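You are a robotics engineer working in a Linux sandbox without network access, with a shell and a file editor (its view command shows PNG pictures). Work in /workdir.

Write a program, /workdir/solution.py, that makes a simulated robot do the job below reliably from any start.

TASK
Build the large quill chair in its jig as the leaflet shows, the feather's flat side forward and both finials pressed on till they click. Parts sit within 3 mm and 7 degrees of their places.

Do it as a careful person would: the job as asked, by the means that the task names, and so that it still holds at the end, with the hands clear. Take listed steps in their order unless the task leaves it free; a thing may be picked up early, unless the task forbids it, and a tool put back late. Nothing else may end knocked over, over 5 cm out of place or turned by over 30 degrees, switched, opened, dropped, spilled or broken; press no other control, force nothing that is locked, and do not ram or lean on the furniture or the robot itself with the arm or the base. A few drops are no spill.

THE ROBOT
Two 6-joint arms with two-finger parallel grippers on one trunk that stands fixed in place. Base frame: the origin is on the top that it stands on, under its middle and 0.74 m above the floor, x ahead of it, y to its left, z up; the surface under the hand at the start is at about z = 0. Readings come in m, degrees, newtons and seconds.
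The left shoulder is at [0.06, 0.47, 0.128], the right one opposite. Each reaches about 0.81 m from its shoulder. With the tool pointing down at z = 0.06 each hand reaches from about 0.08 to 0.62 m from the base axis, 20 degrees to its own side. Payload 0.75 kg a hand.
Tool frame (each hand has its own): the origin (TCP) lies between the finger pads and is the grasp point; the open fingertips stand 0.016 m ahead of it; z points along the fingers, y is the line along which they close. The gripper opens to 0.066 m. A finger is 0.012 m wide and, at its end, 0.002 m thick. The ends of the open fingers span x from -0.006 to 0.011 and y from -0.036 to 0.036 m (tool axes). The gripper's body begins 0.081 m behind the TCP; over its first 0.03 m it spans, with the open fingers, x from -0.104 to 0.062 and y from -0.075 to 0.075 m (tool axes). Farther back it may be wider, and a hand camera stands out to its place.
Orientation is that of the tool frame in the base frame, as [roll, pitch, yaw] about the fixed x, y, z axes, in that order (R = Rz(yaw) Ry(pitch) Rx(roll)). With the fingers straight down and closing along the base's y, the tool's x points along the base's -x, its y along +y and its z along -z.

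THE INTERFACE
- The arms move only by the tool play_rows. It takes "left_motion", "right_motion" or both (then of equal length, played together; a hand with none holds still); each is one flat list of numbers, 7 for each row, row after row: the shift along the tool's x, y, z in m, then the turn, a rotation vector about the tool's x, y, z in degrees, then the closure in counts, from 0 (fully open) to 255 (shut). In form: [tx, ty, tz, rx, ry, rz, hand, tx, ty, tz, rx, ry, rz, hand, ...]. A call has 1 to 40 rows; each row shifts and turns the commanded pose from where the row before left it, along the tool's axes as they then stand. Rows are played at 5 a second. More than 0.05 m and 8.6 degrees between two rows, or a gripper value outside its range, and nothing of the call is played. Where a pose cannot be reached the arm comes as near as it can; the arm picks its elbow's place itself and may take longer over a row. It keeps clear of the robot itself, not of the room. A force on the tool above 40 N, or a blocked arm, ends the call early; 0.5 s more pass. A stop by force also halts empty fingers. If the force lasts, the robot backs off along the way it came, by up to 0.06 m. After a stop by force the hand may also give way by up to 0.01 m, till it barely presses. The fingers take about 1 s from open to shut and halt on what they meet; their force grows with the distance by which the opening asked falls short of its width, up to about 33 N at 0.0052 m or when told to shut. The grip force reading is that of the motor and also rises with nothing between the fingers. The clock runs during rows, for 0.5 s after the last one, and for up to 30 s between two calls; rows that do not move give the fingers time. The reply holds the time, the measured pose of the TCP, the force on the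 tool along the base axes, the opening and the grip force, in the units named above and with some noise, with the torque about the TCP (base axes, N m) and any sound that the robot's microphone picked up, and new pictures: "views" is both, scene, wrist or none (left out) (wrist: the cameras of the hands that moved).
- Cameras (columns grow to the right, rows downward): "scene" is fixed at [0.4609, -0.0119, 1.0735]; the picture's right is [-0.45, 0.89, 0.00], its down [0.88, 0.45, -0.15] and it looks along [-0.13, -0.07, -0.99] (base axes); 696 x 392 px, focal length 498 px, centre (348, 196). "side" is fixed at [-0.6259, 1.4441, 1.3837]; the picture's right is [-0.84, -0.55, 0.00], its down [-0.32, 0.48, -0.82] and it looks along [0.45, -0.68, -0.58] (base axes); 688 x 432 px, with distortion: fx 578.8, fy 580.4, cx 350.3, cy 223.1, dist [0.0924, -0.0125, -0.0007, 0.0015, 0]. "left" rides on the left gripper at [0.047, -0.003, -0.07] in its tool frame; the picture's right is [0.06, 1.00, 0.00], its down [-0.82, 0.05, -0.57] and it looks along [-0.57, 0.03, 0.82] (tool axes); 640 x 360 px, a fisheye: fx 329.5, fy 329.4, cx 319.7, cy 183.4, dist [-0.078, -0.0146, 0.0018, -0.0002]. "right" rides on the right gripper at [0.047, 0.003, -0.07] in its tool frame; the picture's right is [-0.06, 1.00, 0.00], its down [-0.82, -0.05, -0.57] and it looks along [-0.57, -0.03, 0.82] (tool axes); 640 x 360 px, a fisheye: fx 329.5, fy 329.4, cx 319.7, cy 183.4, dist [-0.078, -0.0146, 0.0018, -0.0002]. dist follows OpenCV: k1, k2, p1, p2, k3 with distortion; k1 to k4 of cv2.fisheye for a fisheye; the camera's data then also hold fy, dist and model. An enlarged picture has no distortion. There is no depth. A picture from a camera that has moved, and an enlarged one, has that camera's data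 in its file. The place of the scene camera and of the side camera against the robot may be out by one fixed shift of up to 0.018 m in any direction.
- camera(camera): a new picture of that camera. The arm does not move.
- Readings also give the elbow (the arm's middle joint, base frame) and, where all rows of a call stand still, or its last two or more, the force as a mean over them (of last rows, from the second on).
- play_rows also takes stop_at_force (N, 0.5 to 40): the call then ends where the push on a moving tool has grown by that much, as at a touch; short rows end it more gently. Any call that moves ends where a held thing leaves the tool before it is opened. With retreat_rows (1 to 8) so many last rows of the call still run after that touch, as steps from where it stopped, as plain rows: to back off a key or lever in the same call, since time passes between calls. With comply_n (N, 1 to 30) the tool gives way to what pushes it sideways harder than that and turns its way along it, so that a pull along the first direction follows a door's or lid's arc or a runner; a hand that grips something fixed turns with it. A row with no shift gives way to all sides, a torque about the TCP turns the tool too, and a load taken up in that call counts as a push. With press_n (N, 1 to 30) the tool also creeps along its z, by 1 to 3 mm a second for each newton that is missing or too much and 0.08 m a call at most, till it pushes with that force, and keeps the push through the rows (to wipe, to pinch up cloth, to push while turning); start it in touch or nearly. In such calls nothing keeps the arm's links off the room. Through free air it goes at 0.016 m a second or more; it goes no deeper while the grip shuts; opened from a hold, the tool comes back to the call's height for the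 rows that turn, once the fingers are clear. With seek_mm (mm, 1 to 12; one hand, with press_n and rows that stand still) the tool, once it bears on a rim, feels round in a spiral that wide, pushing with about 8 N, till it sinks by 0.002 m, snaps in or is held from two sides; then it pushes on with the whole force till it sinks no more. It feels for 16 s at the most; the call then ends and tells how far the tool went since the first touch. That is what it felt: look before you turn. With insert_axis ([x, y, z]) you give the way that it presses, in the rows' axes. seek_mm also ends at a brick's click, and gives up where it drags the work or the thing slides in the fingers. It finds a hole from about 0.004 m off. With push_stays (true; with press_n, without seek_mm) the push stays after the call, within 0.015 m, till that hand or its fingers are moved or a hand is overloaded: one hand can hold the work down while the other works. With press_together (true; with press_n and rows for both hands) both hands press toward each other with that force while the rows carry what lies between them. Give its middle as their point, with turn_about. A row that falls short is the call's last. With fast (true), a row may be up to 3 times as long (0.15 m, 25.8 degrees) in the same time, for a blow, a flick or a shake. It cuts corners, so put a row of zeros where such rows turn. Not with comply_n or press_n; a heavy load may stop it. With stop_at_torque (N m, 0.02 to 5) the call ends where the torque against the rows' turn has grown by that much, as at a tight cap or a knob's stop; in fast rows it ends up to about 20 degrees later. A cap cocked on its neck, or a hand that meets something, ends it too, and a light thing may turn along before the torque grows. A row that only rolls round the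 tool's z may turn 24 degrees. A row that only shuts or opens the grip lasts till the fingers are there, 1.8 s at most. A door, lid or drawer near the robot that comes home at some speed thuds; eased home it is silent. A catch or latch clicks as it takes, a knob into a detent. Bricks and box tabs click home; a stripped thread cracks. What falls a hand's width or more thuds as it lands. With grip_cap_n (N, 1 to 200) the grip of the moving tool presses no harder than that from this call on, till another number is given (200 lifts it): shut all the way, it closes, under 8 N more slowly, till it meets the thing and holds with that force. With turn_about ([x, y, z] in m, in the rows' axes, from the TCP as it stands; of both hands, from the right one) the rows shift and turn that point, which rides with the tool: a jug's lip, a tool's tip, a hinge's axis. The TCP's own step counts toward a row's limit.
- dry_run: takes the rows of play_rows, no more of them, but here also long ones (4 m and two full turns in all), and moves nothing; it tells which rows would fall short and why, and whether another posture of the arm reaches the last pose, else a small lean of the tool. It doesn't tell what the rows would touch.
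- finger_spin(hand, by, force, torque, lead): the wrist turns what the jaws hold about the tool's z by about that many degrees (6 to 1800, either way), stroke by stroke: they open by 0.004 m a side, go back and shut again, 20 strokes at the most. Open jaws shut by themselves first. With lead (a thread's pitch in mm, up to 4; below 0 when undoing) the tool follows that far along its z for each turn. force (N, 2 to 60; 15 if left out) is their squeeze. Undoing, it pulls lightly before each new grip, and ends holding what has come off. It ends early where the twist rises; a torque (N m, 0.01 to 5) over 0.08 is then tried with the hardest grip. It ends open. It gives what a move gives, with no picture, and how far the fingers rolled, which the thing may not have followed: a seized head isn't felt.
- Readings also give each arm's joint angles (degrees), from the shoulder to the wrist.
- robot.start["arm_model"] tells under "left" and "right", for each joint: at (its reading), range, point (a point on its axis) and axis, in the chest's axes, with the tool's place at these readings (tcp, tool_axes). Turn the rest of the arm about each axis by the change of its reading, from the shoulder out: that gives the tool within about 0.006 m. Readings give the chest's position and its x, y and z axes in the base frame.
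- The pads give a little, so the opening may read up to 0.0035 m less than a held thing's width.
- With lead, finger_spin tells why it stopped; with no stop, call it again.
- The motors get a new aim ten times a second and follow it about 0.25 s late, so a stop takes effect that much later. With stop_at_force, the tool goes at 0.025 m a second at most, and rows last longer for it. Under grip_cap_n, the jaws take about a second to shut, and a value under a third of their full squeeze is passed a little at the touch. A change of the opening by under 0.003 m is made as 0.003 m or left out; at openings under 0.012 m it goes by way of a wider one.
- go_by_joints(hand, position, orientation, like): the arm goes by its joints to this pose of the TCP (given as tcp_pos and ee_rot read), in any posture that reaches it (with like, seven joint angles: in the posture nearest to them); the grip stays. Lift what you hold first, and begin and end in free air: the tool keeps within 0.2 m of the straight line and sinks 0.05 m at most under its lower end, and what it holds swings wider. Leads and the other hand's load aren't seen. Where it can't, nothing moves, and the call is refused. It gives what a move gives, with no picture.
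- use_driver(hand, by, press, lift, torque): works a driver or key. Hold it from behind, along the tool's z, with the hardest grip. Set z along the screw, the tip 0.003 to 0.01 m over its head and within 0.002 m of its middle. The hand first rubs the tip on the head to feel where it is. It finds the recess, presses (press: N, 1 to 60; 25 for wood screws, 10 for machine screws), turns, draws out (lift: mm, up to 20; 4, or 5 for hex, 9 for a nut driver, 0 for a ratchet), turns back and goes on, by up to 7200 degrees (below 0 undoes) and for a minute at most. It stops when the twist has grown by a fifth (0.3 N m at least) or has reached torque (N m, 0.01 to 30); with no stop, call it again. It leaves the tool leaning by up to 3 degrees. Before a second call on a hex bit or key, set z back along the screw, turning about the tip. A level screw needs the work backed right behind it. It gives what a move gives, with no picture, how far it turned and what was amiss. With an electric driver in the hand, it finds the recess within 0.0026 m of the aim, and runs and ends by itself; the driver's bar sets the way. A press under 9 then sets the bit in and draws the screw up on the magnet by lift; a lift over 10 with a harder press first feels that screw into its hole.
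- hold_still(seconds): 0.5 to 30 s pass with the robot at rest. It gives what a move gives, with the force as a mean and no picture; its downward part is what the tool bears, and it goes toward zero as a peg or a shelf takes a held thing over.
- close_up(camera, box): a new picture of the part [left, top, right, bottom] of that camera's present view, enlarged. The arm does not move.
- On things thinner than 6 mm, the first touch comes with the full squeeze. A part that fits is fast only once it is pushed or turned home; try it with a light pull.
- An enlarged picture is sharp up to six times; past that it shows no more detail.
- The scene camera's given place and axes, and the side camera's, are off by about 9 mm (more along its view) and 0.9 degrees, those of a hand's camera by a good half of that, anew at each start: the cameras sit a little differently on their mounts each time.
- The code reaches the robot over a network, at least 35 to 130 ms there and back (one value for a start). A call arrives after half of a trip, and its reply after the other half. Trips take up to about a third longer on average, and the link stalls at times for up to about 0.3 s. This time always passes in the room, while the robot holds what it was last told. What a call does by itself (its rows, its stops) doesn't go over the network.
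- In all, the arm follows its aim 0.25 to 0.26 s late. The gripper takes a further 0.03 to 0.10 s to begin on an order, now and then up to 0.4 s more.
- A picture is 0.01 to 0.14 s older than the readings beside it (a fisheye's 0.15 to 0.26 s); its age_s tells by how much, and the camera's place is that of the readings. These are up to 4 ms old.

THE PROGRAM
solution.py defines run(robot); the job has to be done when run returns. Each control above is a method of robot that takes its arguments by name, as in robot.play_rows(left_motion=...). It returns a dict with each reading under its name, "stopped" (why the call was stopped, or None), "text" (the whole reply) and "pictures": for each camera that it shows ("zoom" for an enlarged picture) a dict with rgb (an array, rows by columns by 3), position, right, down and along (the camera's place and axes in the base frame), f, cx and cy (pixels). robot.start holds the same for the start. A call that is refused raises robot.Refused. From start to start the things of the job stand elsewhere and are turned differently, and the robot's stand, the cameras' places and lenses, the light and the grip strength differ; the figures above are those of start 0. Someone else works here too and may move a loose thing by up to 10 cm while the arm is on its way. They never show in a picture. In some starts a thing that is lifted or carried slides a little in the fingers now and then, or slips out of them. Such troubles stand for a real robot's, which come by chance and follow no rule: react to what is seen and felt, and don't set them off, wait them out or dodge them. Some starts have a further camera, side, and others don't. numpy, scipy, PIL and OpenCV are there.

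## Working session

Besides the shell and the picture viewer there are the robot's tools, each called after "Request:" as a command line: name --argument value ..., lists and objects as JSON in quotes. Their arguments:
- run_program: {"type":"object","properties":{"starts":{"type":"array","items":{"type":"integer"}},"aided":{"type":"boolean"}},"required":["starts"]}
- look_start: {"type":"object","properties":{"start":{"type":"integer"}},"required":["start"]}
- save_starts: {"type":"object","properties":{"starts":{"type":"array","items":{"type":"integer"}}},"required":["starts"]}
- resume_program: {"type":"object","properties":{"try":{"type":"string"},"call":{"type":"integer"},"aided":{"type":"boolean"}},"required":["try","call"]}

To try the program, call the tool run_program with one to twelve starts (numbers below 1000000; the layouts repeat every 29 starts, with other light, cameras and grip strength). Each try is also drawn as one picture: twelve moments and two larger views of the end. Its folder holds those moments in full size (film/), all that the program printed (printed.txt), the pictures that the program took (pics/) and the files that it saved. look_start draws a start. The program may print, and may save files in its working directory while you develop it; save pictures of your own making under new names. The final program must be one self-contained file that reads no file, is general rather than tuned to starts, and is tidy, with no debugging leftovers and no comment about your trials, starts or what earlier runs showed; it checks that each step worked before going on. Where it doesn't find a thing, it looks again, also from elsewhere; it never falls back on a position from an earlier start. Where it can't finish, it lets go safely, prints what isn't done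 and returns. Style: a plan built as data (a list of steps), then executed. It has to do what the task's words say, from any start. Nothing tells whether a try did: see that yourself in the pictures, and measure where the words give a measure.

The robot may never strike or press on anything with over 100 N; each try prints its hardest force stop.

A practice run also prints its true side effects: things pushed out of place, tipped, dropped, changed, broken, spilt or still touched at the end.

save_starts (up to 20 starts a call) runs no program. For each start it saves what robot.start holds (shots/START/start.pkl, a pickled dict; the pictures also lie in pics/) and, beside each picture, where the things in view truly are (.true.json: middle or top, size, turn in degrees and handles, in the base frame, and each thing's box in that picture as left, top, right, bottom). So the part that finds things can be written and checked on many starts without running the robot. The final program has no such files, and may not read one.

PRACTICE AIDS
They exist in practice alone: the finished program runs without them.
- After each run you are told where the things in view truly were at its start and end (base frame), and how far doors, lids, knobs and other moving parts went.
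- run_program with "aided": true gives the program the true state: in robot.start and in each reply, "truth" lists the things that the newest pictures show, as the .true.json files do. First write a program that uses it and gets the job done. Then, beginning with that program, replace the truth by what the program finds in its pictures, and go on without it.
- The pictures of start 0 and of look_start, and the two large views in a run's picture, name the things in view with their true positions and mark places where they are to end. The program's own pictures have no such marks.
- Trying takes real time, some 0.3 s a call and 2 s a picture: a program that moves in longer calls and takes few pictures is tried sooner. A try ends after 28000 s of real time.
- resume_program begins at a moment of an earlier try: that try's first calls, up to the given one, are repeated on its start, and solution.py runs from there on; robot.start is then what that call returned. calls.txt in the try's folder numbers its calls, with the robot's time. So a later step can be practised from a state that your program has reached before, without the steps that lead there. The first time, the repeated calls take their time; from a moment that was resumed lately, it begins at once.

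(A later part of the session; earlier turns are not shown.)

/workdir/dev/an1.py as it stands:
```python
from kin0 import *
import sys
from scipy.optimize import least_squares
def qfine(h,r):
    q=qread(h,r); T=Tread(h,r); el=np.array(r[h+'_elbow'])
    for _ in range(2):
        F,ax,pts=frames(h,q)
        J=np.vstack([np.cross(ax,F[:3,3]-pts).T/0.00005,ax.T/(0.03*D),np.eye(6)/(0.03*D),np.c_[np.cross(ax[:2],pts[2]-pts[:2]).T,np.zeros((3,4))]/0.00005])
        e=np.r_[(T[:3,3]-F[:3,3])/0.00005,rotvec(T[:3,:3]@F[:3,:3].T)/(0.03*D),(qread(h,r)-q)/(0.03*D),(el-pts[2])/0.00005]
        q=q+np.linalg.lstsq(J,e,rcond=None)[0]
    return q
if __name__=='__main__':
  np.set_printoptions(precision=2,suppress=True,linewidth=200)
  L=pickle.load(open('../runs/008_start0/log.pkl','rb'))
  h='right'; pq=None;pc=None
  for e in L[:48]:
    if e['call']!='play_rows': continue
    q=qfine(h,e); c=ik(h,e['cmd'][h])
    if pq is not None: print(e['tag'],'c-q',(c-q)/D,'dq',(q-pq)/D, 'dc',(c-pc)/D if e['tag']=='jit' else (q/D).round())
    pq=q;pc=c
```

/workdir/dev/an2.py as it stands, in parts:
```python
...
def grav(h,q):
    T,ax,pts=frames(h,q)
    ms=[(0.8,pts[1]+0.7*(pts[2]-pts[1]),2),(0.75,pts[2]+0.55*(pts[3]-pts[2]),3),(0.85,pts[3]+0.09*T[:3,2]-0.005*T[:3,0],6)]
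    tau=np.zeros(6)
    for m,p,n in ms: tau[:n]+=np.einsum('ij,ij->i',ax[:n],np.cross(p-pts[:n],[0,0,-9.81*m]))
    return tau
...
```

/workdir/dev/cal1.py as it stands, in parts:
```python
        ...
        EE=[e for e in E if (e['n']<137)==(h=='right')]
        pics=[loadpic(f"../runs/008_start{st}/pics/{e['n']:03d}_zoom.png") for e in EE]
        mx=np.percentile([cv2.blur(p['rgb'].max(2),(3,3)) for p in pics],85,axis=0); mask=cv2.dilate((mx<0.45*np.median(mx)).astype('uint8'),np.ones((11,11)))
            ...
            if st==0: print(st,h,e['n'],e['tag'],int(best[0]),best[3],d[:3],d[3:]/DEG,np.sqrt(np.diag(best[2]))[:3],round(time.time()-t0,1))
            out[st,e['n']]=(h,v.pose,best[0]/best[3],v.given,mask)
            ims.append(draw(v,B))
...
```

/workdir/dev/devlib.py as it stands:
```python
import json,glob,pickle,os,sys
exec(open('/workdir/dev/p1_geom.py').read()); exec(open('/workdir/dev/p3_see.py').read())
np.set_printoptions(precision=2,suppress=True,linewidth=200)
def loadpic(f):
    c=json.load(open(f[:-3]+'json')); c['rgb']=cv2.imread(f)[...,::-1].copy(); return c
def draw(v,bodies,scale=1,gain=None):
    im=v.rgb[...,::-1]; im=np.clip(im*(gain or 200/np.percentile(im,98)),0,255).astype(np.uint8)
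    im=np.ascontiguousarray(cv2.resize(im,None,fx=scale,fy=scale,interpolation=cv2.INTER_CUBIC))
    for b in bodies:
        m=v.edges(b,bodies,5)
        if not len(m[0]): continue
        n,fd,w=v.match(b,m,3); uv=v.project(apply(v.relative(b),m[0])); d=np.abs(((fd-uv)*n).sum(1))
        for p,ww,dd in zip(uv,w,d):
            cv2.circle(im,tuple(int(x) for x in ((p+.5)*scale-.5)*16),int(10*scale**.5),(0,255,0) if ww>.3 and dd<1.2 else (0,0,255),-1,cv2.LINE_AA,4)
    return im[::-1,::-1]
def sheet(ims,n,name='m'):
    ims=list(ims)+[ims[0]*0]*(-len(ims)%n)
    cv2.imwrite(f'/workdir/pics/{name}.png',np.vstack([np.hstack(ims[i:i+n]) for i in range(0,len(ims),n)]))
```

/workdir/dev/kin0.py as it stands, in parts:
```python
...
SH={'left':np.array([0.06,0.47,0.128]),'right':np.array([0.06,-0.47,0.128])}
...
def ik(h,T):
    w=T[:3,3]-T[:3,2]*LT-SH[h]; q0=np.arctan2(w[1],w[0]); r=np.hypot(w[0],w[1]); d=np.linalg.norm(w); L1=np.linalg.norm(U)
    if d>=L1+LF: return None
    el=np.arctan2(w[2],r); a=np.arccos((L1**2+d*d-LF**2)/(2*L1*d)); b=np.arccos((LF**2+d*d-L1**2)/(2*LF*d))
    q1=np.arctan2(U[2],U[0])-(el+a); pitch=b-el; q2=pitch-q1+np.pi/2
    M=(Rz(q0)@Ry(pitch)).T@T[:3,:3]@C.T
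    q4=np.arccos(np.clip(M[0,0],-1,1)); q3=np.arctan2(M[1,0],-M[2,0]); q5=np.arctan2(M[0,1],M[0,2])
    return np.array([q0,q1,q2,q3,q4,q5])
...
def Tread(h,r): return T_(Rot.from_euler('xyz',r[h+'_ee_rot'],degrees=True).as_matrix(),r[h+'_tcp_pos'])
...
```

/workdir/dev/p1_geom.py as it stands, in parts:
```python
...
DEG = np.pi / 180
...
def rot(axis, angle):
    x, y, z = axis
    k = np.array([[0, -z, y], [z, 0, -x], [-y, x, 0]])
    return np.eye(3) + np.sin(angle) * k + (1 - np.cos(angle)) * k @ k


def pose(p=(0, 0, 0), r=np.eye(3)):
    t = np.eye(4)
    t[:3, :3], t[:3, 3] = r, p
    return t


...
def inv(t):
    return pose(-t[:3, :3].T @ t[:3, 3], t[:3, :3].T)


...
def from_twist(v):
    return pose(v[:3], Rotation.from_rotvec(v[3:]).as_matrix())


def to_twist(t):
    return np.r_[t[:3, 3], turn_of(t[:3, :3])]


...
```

View /workdir/pics/m.png

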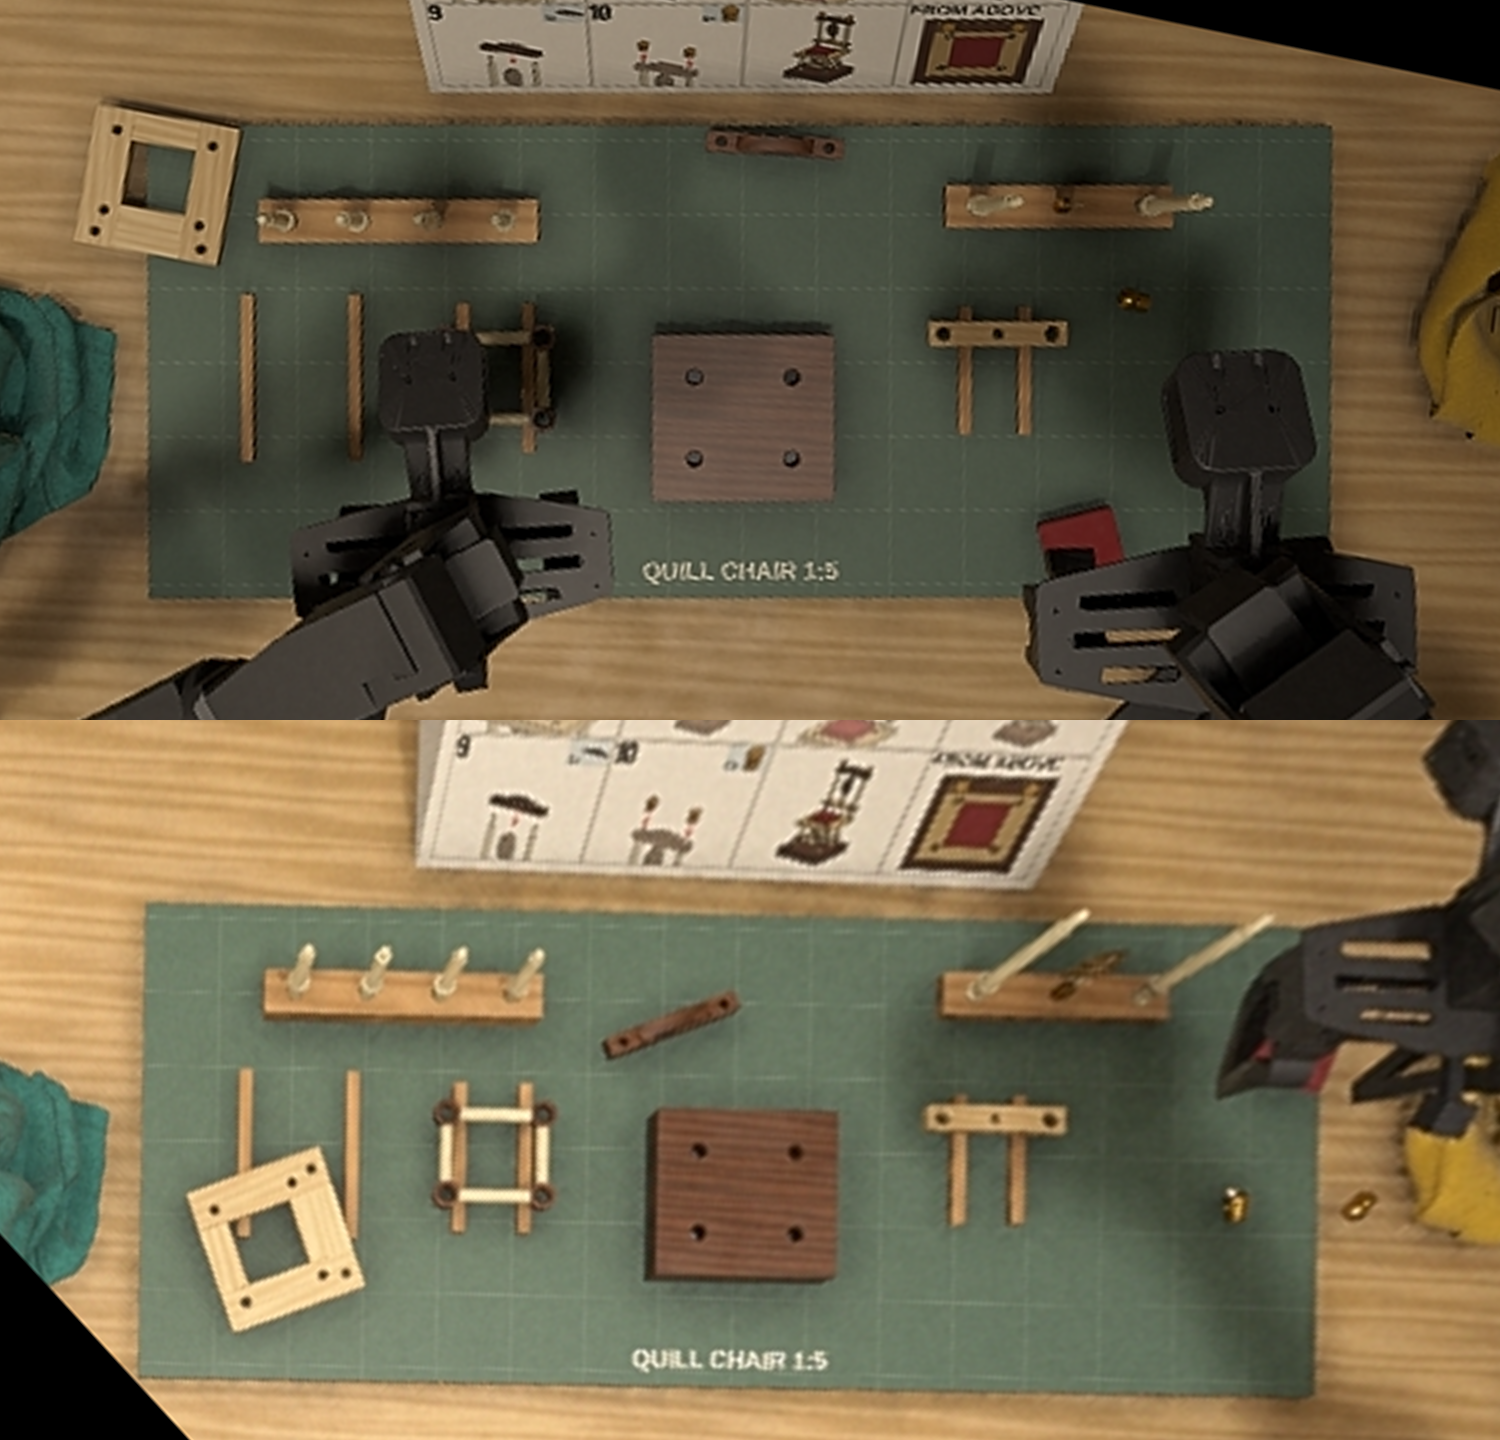

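```bash
cd /workdir/dev; ls ../runs/008_start0/pics/*zoom.png | wc -l; python3 - <<'E'
s=open('cal1.py').read()
s=s.replace("ims=[]\n","ims=[]\n    for e,f in zip(E,sorted(glob.glob(f'../runs/008_start{st}/pics/*zoom.png'))): e['file']=f\n")
s=s.replace('''loadpic(f"../runs/008_start{st}/pics/{e['n']:03d}_zoom.png")''',"loadpic(e['file'])").replace("v.given,mask)","v.given,mask,e['file'])")
open('cal1.py','w').write(s)
E
python3 cal1.py
```

```text
52
0 right 4 cal 1253 1524 [  0.3    4.88 -10.63] [ 1.5  -0.86  1.97] [0.24 0.17 0.11] 1.1
0 right 7 cal 783 1011 [ 0.71  3.14 -9.73] [ 0.42 -1.91  1.32] [0.35 0.4  0.19] 0.9
0 right 9 cal 959 1150 [ 1.    3.86 -9.03] [ 0.33 -1.73  1.04] [0.28 0.26 0.12] 0.9
0 right 35 cal 1087 1314 [ 0.93  2.86 -9.35] [ 1.12 -0.62  1.51] [0.21 0.19 0.12] 1.0
0 right 37 cal 1326 1655 [  1.89   4.23 -11.09] [ 1.3  -1.76  1.91] [0.25 0.16 0.09] 1.1
0 right 41 lash 1293 1619 [  2.01   4.17 -10.92] [ 1.33 -1.76  1.92] [0.24 0.15 0.09] 1.0
0 right 44 lash 1328 1665 [  2.14   4.1  -11.21] [ 1.27 -1.75  1.89] [0.27 0.18 0.1 ] 1.0
0 right 46 cal 773 926 [  1.3    4.64 -10.02] [ 1.48 -1.1   1.65] [0.33 0.3  0.14] 0.8
0 right 48 cal 1190 1470 [  1.52   4.57 -10.98] [ 1.32 -1.61  1.92] [0.22 0.15 0.11] 1.0
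0 right 50 cal 922 1118 [ 0.87  3.6  -9.24] [ 0.23 -1.8   1.14] [0.32 0.29 0.15] 0.8
0 right 52 cal 1188 1472 [  0.59   3.87 -10.15] [ 1.47 -0.85  1.72] [0.27 0.24 0.14] 1.2
0 right 79 cal 820 1047 [ 1.27  3.71 -9.11] [ 0.26 -1.92  1.22] [0.32 0.29 0.14] 0.8
0 right 81 cal 1145 1391 [  0.76   4.42 -10.28] [ 1.15 -1.72  1.56] [0.27 0.23 0.11] 1.1
0 right 83 cal 1004 1302 [ 1.35  3.41 -9.55] [ 1.34 -0.67  1.77] [0.23 0.26 0.15] 1.1
0 right 86 lash 1000 1311 [ 1.46  3.49 -9.55] [ 1.36 -0.64  1.77] [0.24 0.25 0.15] 1.1
0 right 89 lash 999 1281 [ 1.74  3.29 -9.73] [ 1.35 -0.67  1.74] [0.23 0.28 0.16] 1.1
0 right 91 cal 753 896 [ 1.22  2.36 -9.91] [ 1.19 -1.15  1.69] [0.51 0.35 0.17] 0.8
0 right 94 cal 1124 1400 [  0.72   4.21 -10.24] [ 0.87 -1.96  1.51] [0.33 0.27 0.12] 1.1
0 right 96 cal 703 823 [  1.09   5.61 -10.47] [ 1.3  -1.78  1.59] [0.48 0.53 0.2 ] 0.8
0 right 122 cal 1113 1299 [  0.78   3.62 -11.36] [ 1.42 -0.89  2.34] [0.28 0.23 0.13] 0.8
0 right 124 cal 1262 1501 [  0.82   3.61 -10.75] [ 0.94 -2.02  1.75] [0.35 0.3  0.12] 1.0
0 right 127 cal 781 997 [ 1.25  3.47 -9.37] [ 0.18 -1.88  1.26] [0.33 0.42 0.18] 0.8
0 right 129 cal 726 901 [  2.43   2.6  -10.39] [ 0.38 -2.15  1.44] [0.41 0.46 0.18] 0.7
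0 right 131 cal 824 1004 [ 1.29  4.68 -9.89] [ 1.02 -1.84  1.33] [0.28 0.35 0.14] 0.8
0 right 133 cal 946 1170 [  0.81   4.33 -10.09] [ 1.44 -1.03  1.82] [0.22 0.21 0.15] 1.0
0 right 136 cal 1008 1192 [  0.67   2.83 -10.85] [ 1.32 -1.06  1.75] [0.4  0.31 0.13] 0.8
0 left 139 cal 828 1094 [-2.77  1.7   4.23] [1.17 1.4  2.41] [0.28 0.25 0.14] 0.8
0 left 142 cal 1142 1597 [0.06 3.5  3.61] [2.5  0.04 2.76] [0.19 0.15 0.1 ] 1.0
0 left 144 cal 778 980 [-1.18  2.14  4.6 ] [ 2.11 -0.34  3.19] [0.27 0.2  0.14] 0.9
0 left 170 cal 680 965 [ 1.21  1.26 -0.  ] [ 1.37 -3.93 -0.15] [0.25 0.23 0.11] 0.7
0 left 172 cal 1024 1317 [-0.4   4.19  2.76] [0.54 1.61 3.03] [0.45 0.34 0.14] 1.0
0 left 176 lash 1013 1313 [-0.46  4.31  2.8 ] [0.55 1.63 2.99] [0.45 0.34 0.14] 1.0
0 left 179 lash 1008 1302 [-0.35  4.13  2.86] [0.47 1.6  3.  ] [0.47 0.36 0.15] 1.0
0 left 181 cal 1171 1579 [-0.17  3.88  2.44] [2.84 0.17 2.29] [0.34 0.22 0.18] 1.1
0 left 183 cal 959 1237 [-1.08  1.64  5.64] [-1.79 -0.12  3.45] [0.43 0.42 0.17] 0.8
0 left 185 cal 980 1334 [0.76 3.   2.87] [ 1.79 -0.46  3.48] [0.28 0.22 0.13] 0.9
0 left 187 cal 876 1115 [-1.16  3.54  3.69] [0.68 0.26 3.65] [0.26 0.22 0.11] 0.9
0 left 214 cal 957 1222 [-4.1   2.85  3.87] [-2.88 -0.99  2.03] [0.42 0.39 0.18] 0.8
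0 left 216 cal 1198 1592 [1.7  3.04 2.24] [1.99 0.18 3.17] [0.34 0.19 0.13] 1.0
0 left 218 cal 781 1052 [-0.54  3.13  3.63] [0.6  0.83 3.66] [0.44 0.4  0.18] 0.8
0 left 221 lash 773 1033 [-0.85  3.15  3.53] [0.59 0.86 3.65] [0.44 0.41 0.19] 0.8
0 left 224 lash 803 1059 [-0.65  3.13  3.57] [0.56 0.79 3.61] [0.45 0.43 0.2 ] 0.8
0 left 226 cal 1250 1692 [3.04 4.56 0.87] [ 2.34 -0.35  3.11] [0.31 0.2  0.13] 1.2
0 left 229 cal 857 1044 [-1.33  3.77  3.1 ] [2.02 0.96 2.02] [0.36 0.29 0.15] 0.8
0 left 231 cal 786 1070 [-3.36  3.18  3.68] [-1.37  0.68  3.07] [0.33 0.29 0.12] 0.8
0 left 257 cal 914 1319 [-4.62  2.09  3.94] [-1.24  1.81  2.52] [0.32 0.26 0.13] 0.8
0 left 259 cal 1312 1654 [-0.05  3.94  3.04] [2.64 0.31 2.31] [0.31 0.21 0.13] 1.1
0 left 262 cal 758 1073 [-3.14  4.1   2.8 ] [0.46 2.   2.85] [0.26 0.24 0.11] 0.8
0 left 264 cal 1118 1531 [-2.95  3.85  2.71] [1.01 1.73 2.07] [0.27 0.21 0.1 ] 1.0
0 left 266 cal 1361 1791 [0.99 5.6  0.21] [2.65 0.75 1.91] [0.33 0.17 0.11] 1.2
0 left 268 cal 856 1138 [-2.76  3.4   3.9 ] [-1.14  0.25  3.47] [0.33 0.29 0.13] 0.9
0 left 271 cal 835 1116 [1.45 3.23 1.18] [ 3.07 -1.17  1.64] [0.32 0.26 0.14] 0.7
```

View /workdir/pics/m.png

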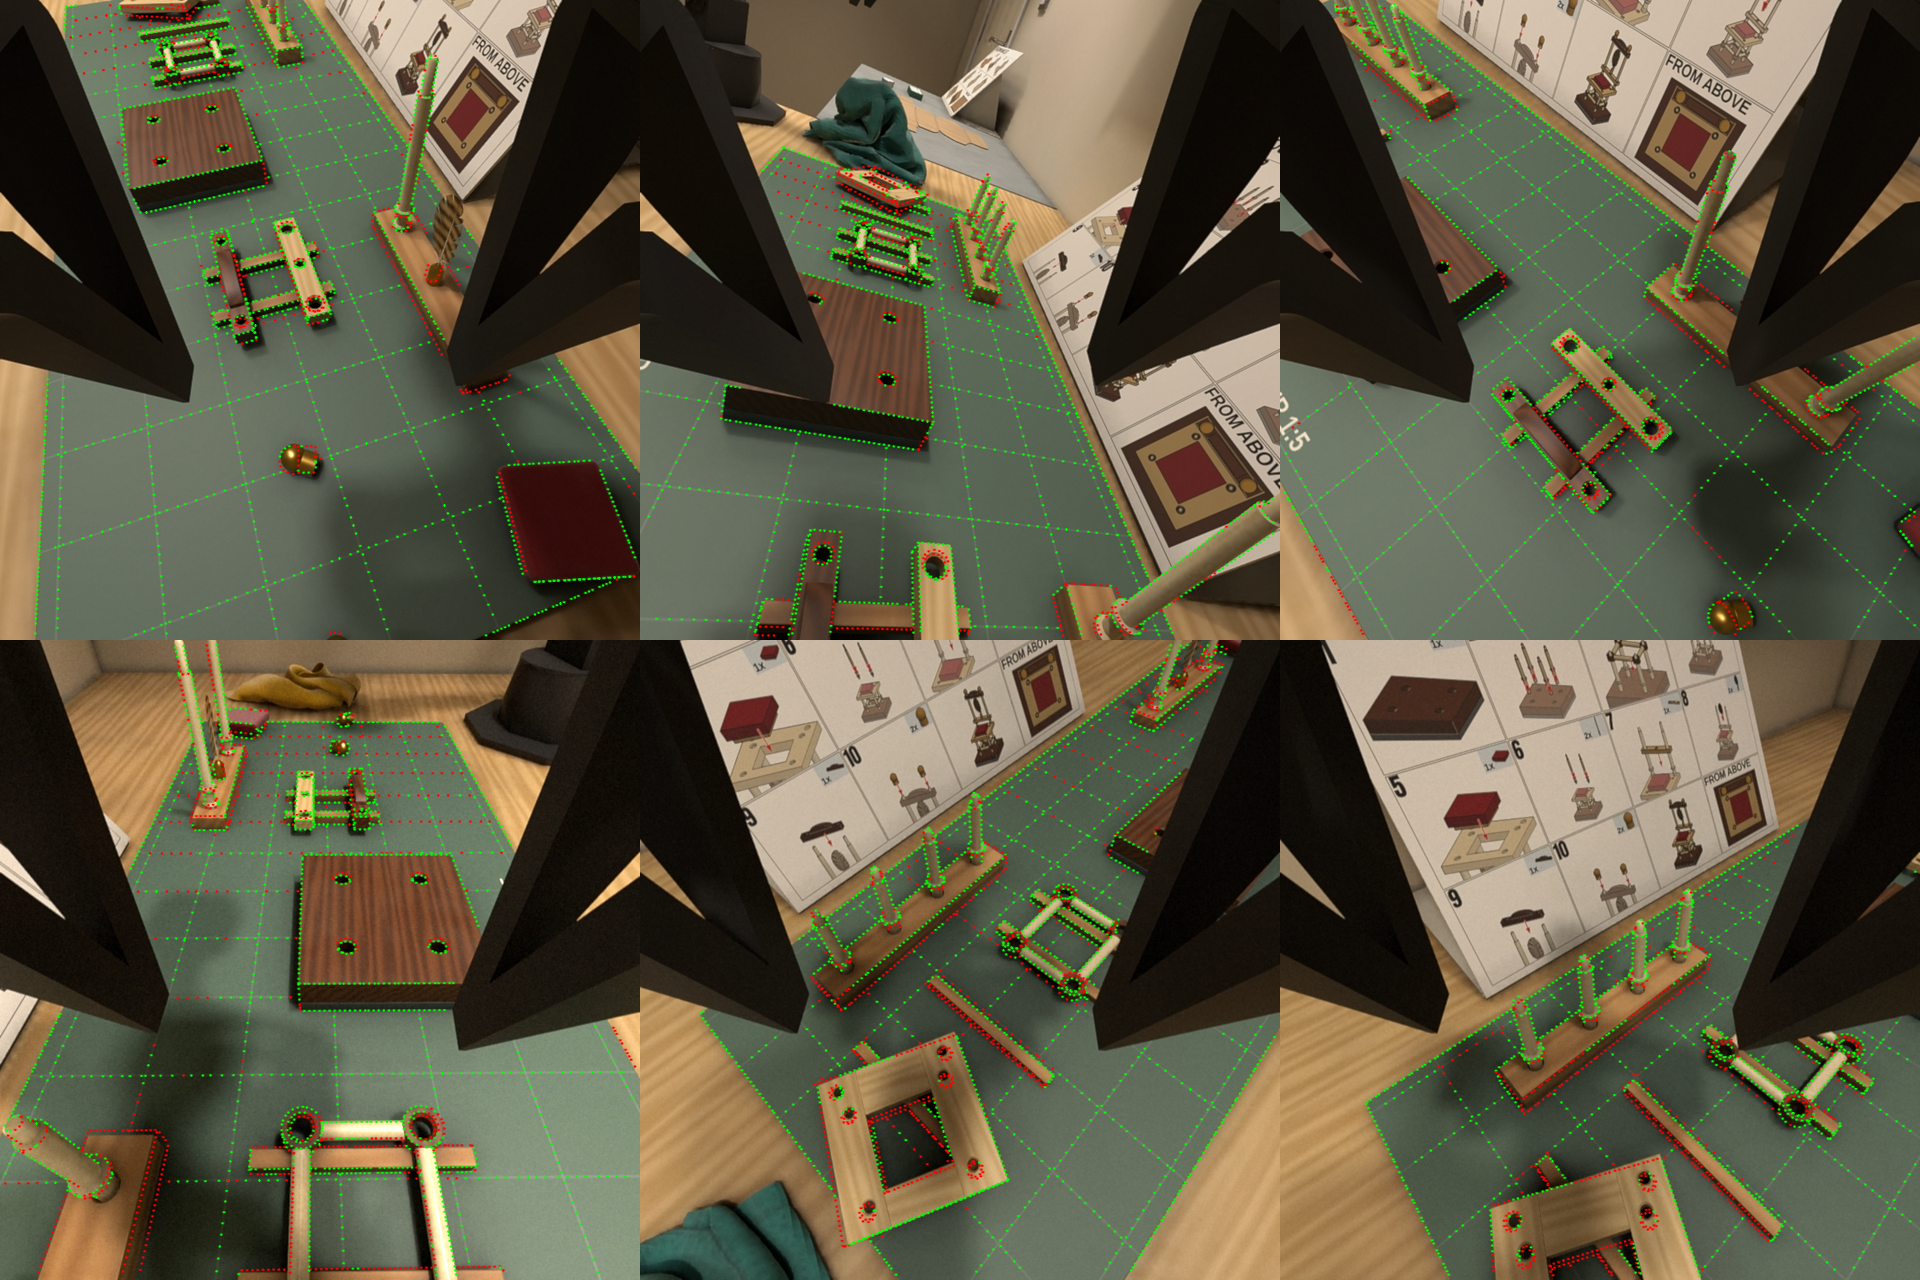

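```bash
cd /workdir/dev; cat > cal2.py <<'E'
from devlib import *
from scipy.optimize import least_squares
import an2,kin0
out=pickle.load(open('cal1.pkl','rb'))
def chain(h,q,dl=np.zeros(4)):
    R1=rot(Z,q[0]); R2=R1@rot(Y,q[1]); e=kin0.SH[h]*1000+R2@(np.array([59.55+dl[0],0,300+dl[1]])); R3=R2@rot(Y,q[2]-np.pi/2); w=e+R3[:,0]*(300+dl[2])
    R6=R3@rot(X,q[3])@rot(Y,q[4])@rot(X,q[5])
    return pose(w+R6[:,0]*199.7,R6@kin0.C)
for st in (0,29,3):
  L=pickle.load(open(f'../runs/008_start{st}/log.pkl','rb'))
  for h in ('right','left'):
    K=[k for k in out if k[0]==st and out[k][0]==h]
    Dt=[]
    for k in K:
        e=[x for x in L[:k[1]] if 't' in x][-1]; Tr=kin0.Tread(h,e); Tr[:3,3]*=1000; Dt.append(inv(Tr)@out[k][3])
    M=Dt[0]@from_twist(np.mean([to_twist(inv(Dt[0])@d) for d in Dt],0))
    Q=[];Tt=[]
    for k in K:
        T=out[k][3]@inv(M); T[:3,3]/=1000; Q.append(kin0.ik(h,T)); Tt.append(pose((360,-80,0))@out[k][1])
    G=[an2.grav(h,q) for q in Q]
    print(st,h,'mount',to_twist(M))
    for name,use in (('mount',dict(m=1)),('+off',dict(m=1,o=1)),('+comp',dict(m=1,o=1,c=1)),('+base',dict(m=1,o=1,c=1,b=1)),('+gain',dict(m=1,o=1,c=1,g=1)),('+sin',dict(m=1,o=1,c=1,s=1)),('+len',dict(m=1,o=1,c=1,l=1))):
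        sig=np.r_[np.r_[5,5,5,.02,.02,.02]*use.get('m',0),np.ones(6)*.05*use.get('o',0),np.array([0,.005,.005,.03,.03,.1])*use.get('c',0),np.r_[3,3,3,.01,.01,.01]*use.get('b',0),np.ones(6)*.02*use.get('g',0),np.ones(12)*.01*use.get('s',0),np.ones(4)*2*use.get('l',0)]
        def res(z):
            x=z*sig; r=[]
            for q,g,T in zip(Q,G,Tt):
                qq=q+x[6:12]+x[12:18]*g+x[24:30]*(q-Q[0])+x[30:36]*np.sin(q)+x[36:42]*np.cos(q)
                d=to_twist(inv(T)@from_twist(x[18:24])@chain(h,qq,x[42:46])@M@from_twist(x[:6])); r.append(d/np.r_[.4,.4,.4,.002,.002,.002])
            return np.r_[np.ravel(r),z]
        s=least_squares(res,np.zeros(46),loss='soft_l1',max_nfev=15); r=s.fun[:-46].reshape(-1,6)*[.4,.4,.4,.002/DEG,.002/DEG,.002/DEG]; x=s.x*sig
        print('  ',name,np.sqrt((r**2).mean(0)),*(('m',x[:3],x[3:6]/DEG,'o',x[6:12]/DEG,'c',x[12:18]/DEG) if name=='+comp' else ()))
E
python3 cal2.py
```

```text
0 right mount [ 47.438   2.689 -70.441  -0.47   -0.496   1.574]
   mount [0.509 0.738 0.679 0.481 0.548 0.285]
   +off [0.507 0.656 0.443 0.086 0.07  0.032]
   +comp [0.52  0.578 0.281 0.07  0.064 0.054] m [-0.176  3.325 -9.444] [0.277 0.027 0.391] o [ 0.239  0.477 -1.479 -0.948  0.829  2.193] c [ 0.    -0.03   0.276 -0.179 -0.221 -0.195]
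   +base [0.384 0.479 0.207 0.069 0.071 0.041]
   +gain [0.376 0.367 0.214 0.069 0.083 0.064]
   +sin [0.371 0.357 0.221 0.068 0.082 0.063]
   +len [0.552 0.519 0.271 0.077 0.063 0.05 ]
0 left mount [ 47.401  -3.44  -70.26   -0.489  -0.462   1.459]
   mount [1.86  0.934 1.291 1.522 1.228 0.85 ]
   +off [0.926 0.761 0.55  0.057 0.096 0.095]
   +comp [0.91  0.68  0.391 0.089 0.102 0.095] m [-2.46   2.69   1.872] [ 0.097 -0.333  0.006] o [-0.926  0.806 -1.614  3.198  0.594  0.582] c [ 0.    -0.027  0.228 -0.145 -0.083 -0.884]
   +base [0.32  0.354 0.197 0.07  0.055 0.059]
   +gain [0.503 0.5   0.387 0.113 0.13  0.065]
   +sin [0.504 0.498 0.342 0.116 0.129 0.06 ]
   +len [0.758 0.466 0.372 0.057 0.082 0.083]
29 right mount [ 47.104   2.553 -70.504  -0.47   -0.499   1.574]
   mount [1.048 1.798 1.34  0.631 0.606 0.32 ]
   +off [0.942 1.605 1.253 0.392 0.173 0.119]
   +comp [0.94  1.61  1.275 0.387 0.17  0.123] m [-0.115 -3.198 -9.861] [-0.094 -0.125  0.183] o [ 0.272  0.431 -0.803 -0.955  0.847  1.526] c [ 0.    -0.02   0.125 -0.123 -0.318 -0.097]
   +base [0.918 1.521 1.254 0.376 0.168 0.11 ]
   +gain [0.914 1.604 1.334 0.383 0.172 0.114]
   +sin [0.923 1.603 1.325 0.381 0.17  0.115]
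   +len [0.934 1.606 1.258 0.385 0.169 0.121]
29 left mount [ 46.576  -3.19  -70.166  -0.491  -0.46    1.46 ]
   mount [1.662 0.901 1.166 1.465 1.217 0.862]
   +off [0.788 0.647 0.483 0.06  0.09  0.097]
   +comp [0.773 0.597 0.374 0.081 0.091 0.099] m [ 0.462 -3.089 -3.156] [-0.288  0.004  0.059] o [-0.938  0.633 -1.254  3.111  0.639  0.425] c [ 0.    -0.023  0.191 -0.02  -0.286 -0.919]
   +base [0.306 0.306 0.211 0.055 0.052 0.054]
   +gain [0.34  0.432 0.359 0.112 0.115 0.063]
   +sin [0.342 0.431 0.336 0.112 0.104 0.078]
   +len [0.638 0.398 0.336 0.06  0.08  0.091]
3 right mount [ 47.542   2.952 -70.026  -0.469  -0.5     1.573]
   mount [0.852 1.36  0.499 0.712 0.434 0.291]
   +off [0.498 0.758 0.493 0.132 0.089 0.106]
   +comp [0.458 0.667 0.277 0.146 0.1   0.058] m [-0.445  6.379  0.172] [-0.627  0.218  0.191] o [ 0.621 -0.545  1.444 -1.156 -0.761  0.071] c [ 0.     0.03  -0.284  0.93   0.298 -0.778]
   +base [0.414 0.478 0.24  0.087 0.075 0.037]
   +gain [0.441 0.65  0.305 0.145 0.103 0.055]
   +sin [0.448 0.652 0.279 0.139 0.101 0.05 ]
   +len [0.487 0.595 0.33  0.124 0.096 0.065]
3 left mount [ 47.112  -2.261 -70.229  -0.492  -0.461   1.459]
   mount [1.283 0.982 0.759 0.626 0.604 0.421]
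   +off [0.643 0.753 0.701 0.133 0.143 0.096]
   +comp [0.644 0.734 0.667 0.124 0.137 0.094] m [-4.961 -1.164 -8.196] [0.006 0.181 0.199] o [-0.556  0.173  0.538  1.345  0.189 -0.636] c [ 0.    -0.007 -0.176  0.216 -0.02   0.026]
   +base [0.367 0.541 0.644 0.105 0.123 0.086]
   +gain [0.416 0.597 0.65  0.132 0.128 0.091]
   +sin [0.417 0.571 0.643 0.136 0.126 0.099]
   +len [0.539 0.529 0.69  0.112 0.134 0.093]
```

```bash
cd /workdir; ls -la . dev runs; wc -l dev/*.py
```

```text
.:
total 68
drwxr-xr-x  7 agent agent  4096 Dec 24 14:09 .
drwxr-xr-x 22 root  root   4096 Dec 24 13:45 ..
drwxr-xr-x  2 agent agent  4096 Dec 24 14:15 dev
drwxr-xr-x  2 agent agent  4096 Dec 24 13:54 pics
drwxr-xr-x 12 agent agent  4096 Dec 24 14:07 runs
drwxr-xr-x 36 agent agent  4096 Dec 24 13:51 shots
-rw-r--r--  1 agent agent  4270 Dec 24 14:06 solution.py
drwxr-xr-x  3 agent agent  4096 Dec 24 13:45 start0
-rw-r--r--  1 agent agent  1269 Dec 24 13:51 tab.py
-rw-r--r--  1 agent agent 21037 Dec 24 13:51 tab.txt

dev:
total 2536
drwxr-xr-x 2 agent agent    4096 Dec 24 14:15 .
drwxr-xr-x 7 agent agent    4096 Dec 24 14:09 ..
-rw-r--r-- 1 agent agent     943 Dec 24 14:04 an1.py
-rw-r--r-- 1 agent agent    1521 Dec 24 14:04 an2.py
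-rw-r--r-- 1 agent agent     368 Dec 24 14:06 an3.py
-rw-r--r-- 1 agent agent     484 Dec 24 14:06 an4.py
-rw-r--r-- 1 agent agent 2518148 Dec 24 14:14 cal1.pkl
-rw-r--r-- 1 agent agent    1678 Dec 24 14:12 cal1.py
-rw-r--r-- 1 agent agent    2096 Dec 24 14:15 cal2.py
-rw-r--r-- 1 agent agent    1096 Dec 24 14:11 devlib.py
-rw-r--r-- 1 agent agent    1462 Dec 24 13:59 exp1.py
-rw-r--r-- 1 agent agent     767 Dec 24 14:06 exp1b.py
-rw-r--r-- 1 agent agent    2041 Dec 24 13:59 kin0.py
-rw-r--r-- 1 agent agent    4850 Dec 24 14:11 models0.py
-rw-r--r-- 1 agent agent    7660 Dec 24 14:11 p1_geom.py
-rw-r--r-- 1 agent agent   11286 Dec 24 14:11 p3_see.py

runs:
total 48
drwxr-xr-x 12 agent agent 4096 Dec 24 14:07 .
drwxr-xr-x  7 agent agent 4096 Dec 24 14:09 ..
drwxr-xr-x  3 agent agent 4096 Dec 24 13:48 002_start1
drwxr-xr-x  4 agent agent 4096 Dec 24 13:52 004_start11
drwxr-xr-x  4 agent agent 4096 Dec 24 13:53 005_start11
drwxr-xr-x  4 agent agent 4096 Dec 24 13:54 006_start11
drwxr-xr-x  4 agent agent 4096 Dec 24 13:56 007_start0
drwxr-xr-x  4 agent agent 4096 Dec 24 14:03 008_start0
drwxr-xr-x  4 agent agent 4096 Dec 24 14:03 008_start29
drwxr-xr-x  4 agent agent 4096 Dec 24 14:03 008_start3
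drwxr-xr-x  4 agent agent 4096 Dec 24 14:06 009_start0
drwxr-xr-x  4 agent agent 4096 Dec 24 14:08 010_start0
   20 dev/an1.py
   30 dev/an2.py
    8 dev/an3.py
   12 dev/an4.py
   29 dev/cal1.py
   31 dev/cal2.py
   18 dev/devlib.py
   27 dev/exp1.py
   19 dev/exp1b.py
   34 dev/kin0.py
   63 dev/models0.py
  197 dev/p1_geom.py
  234 dev/p3_see.py
  722 total
```

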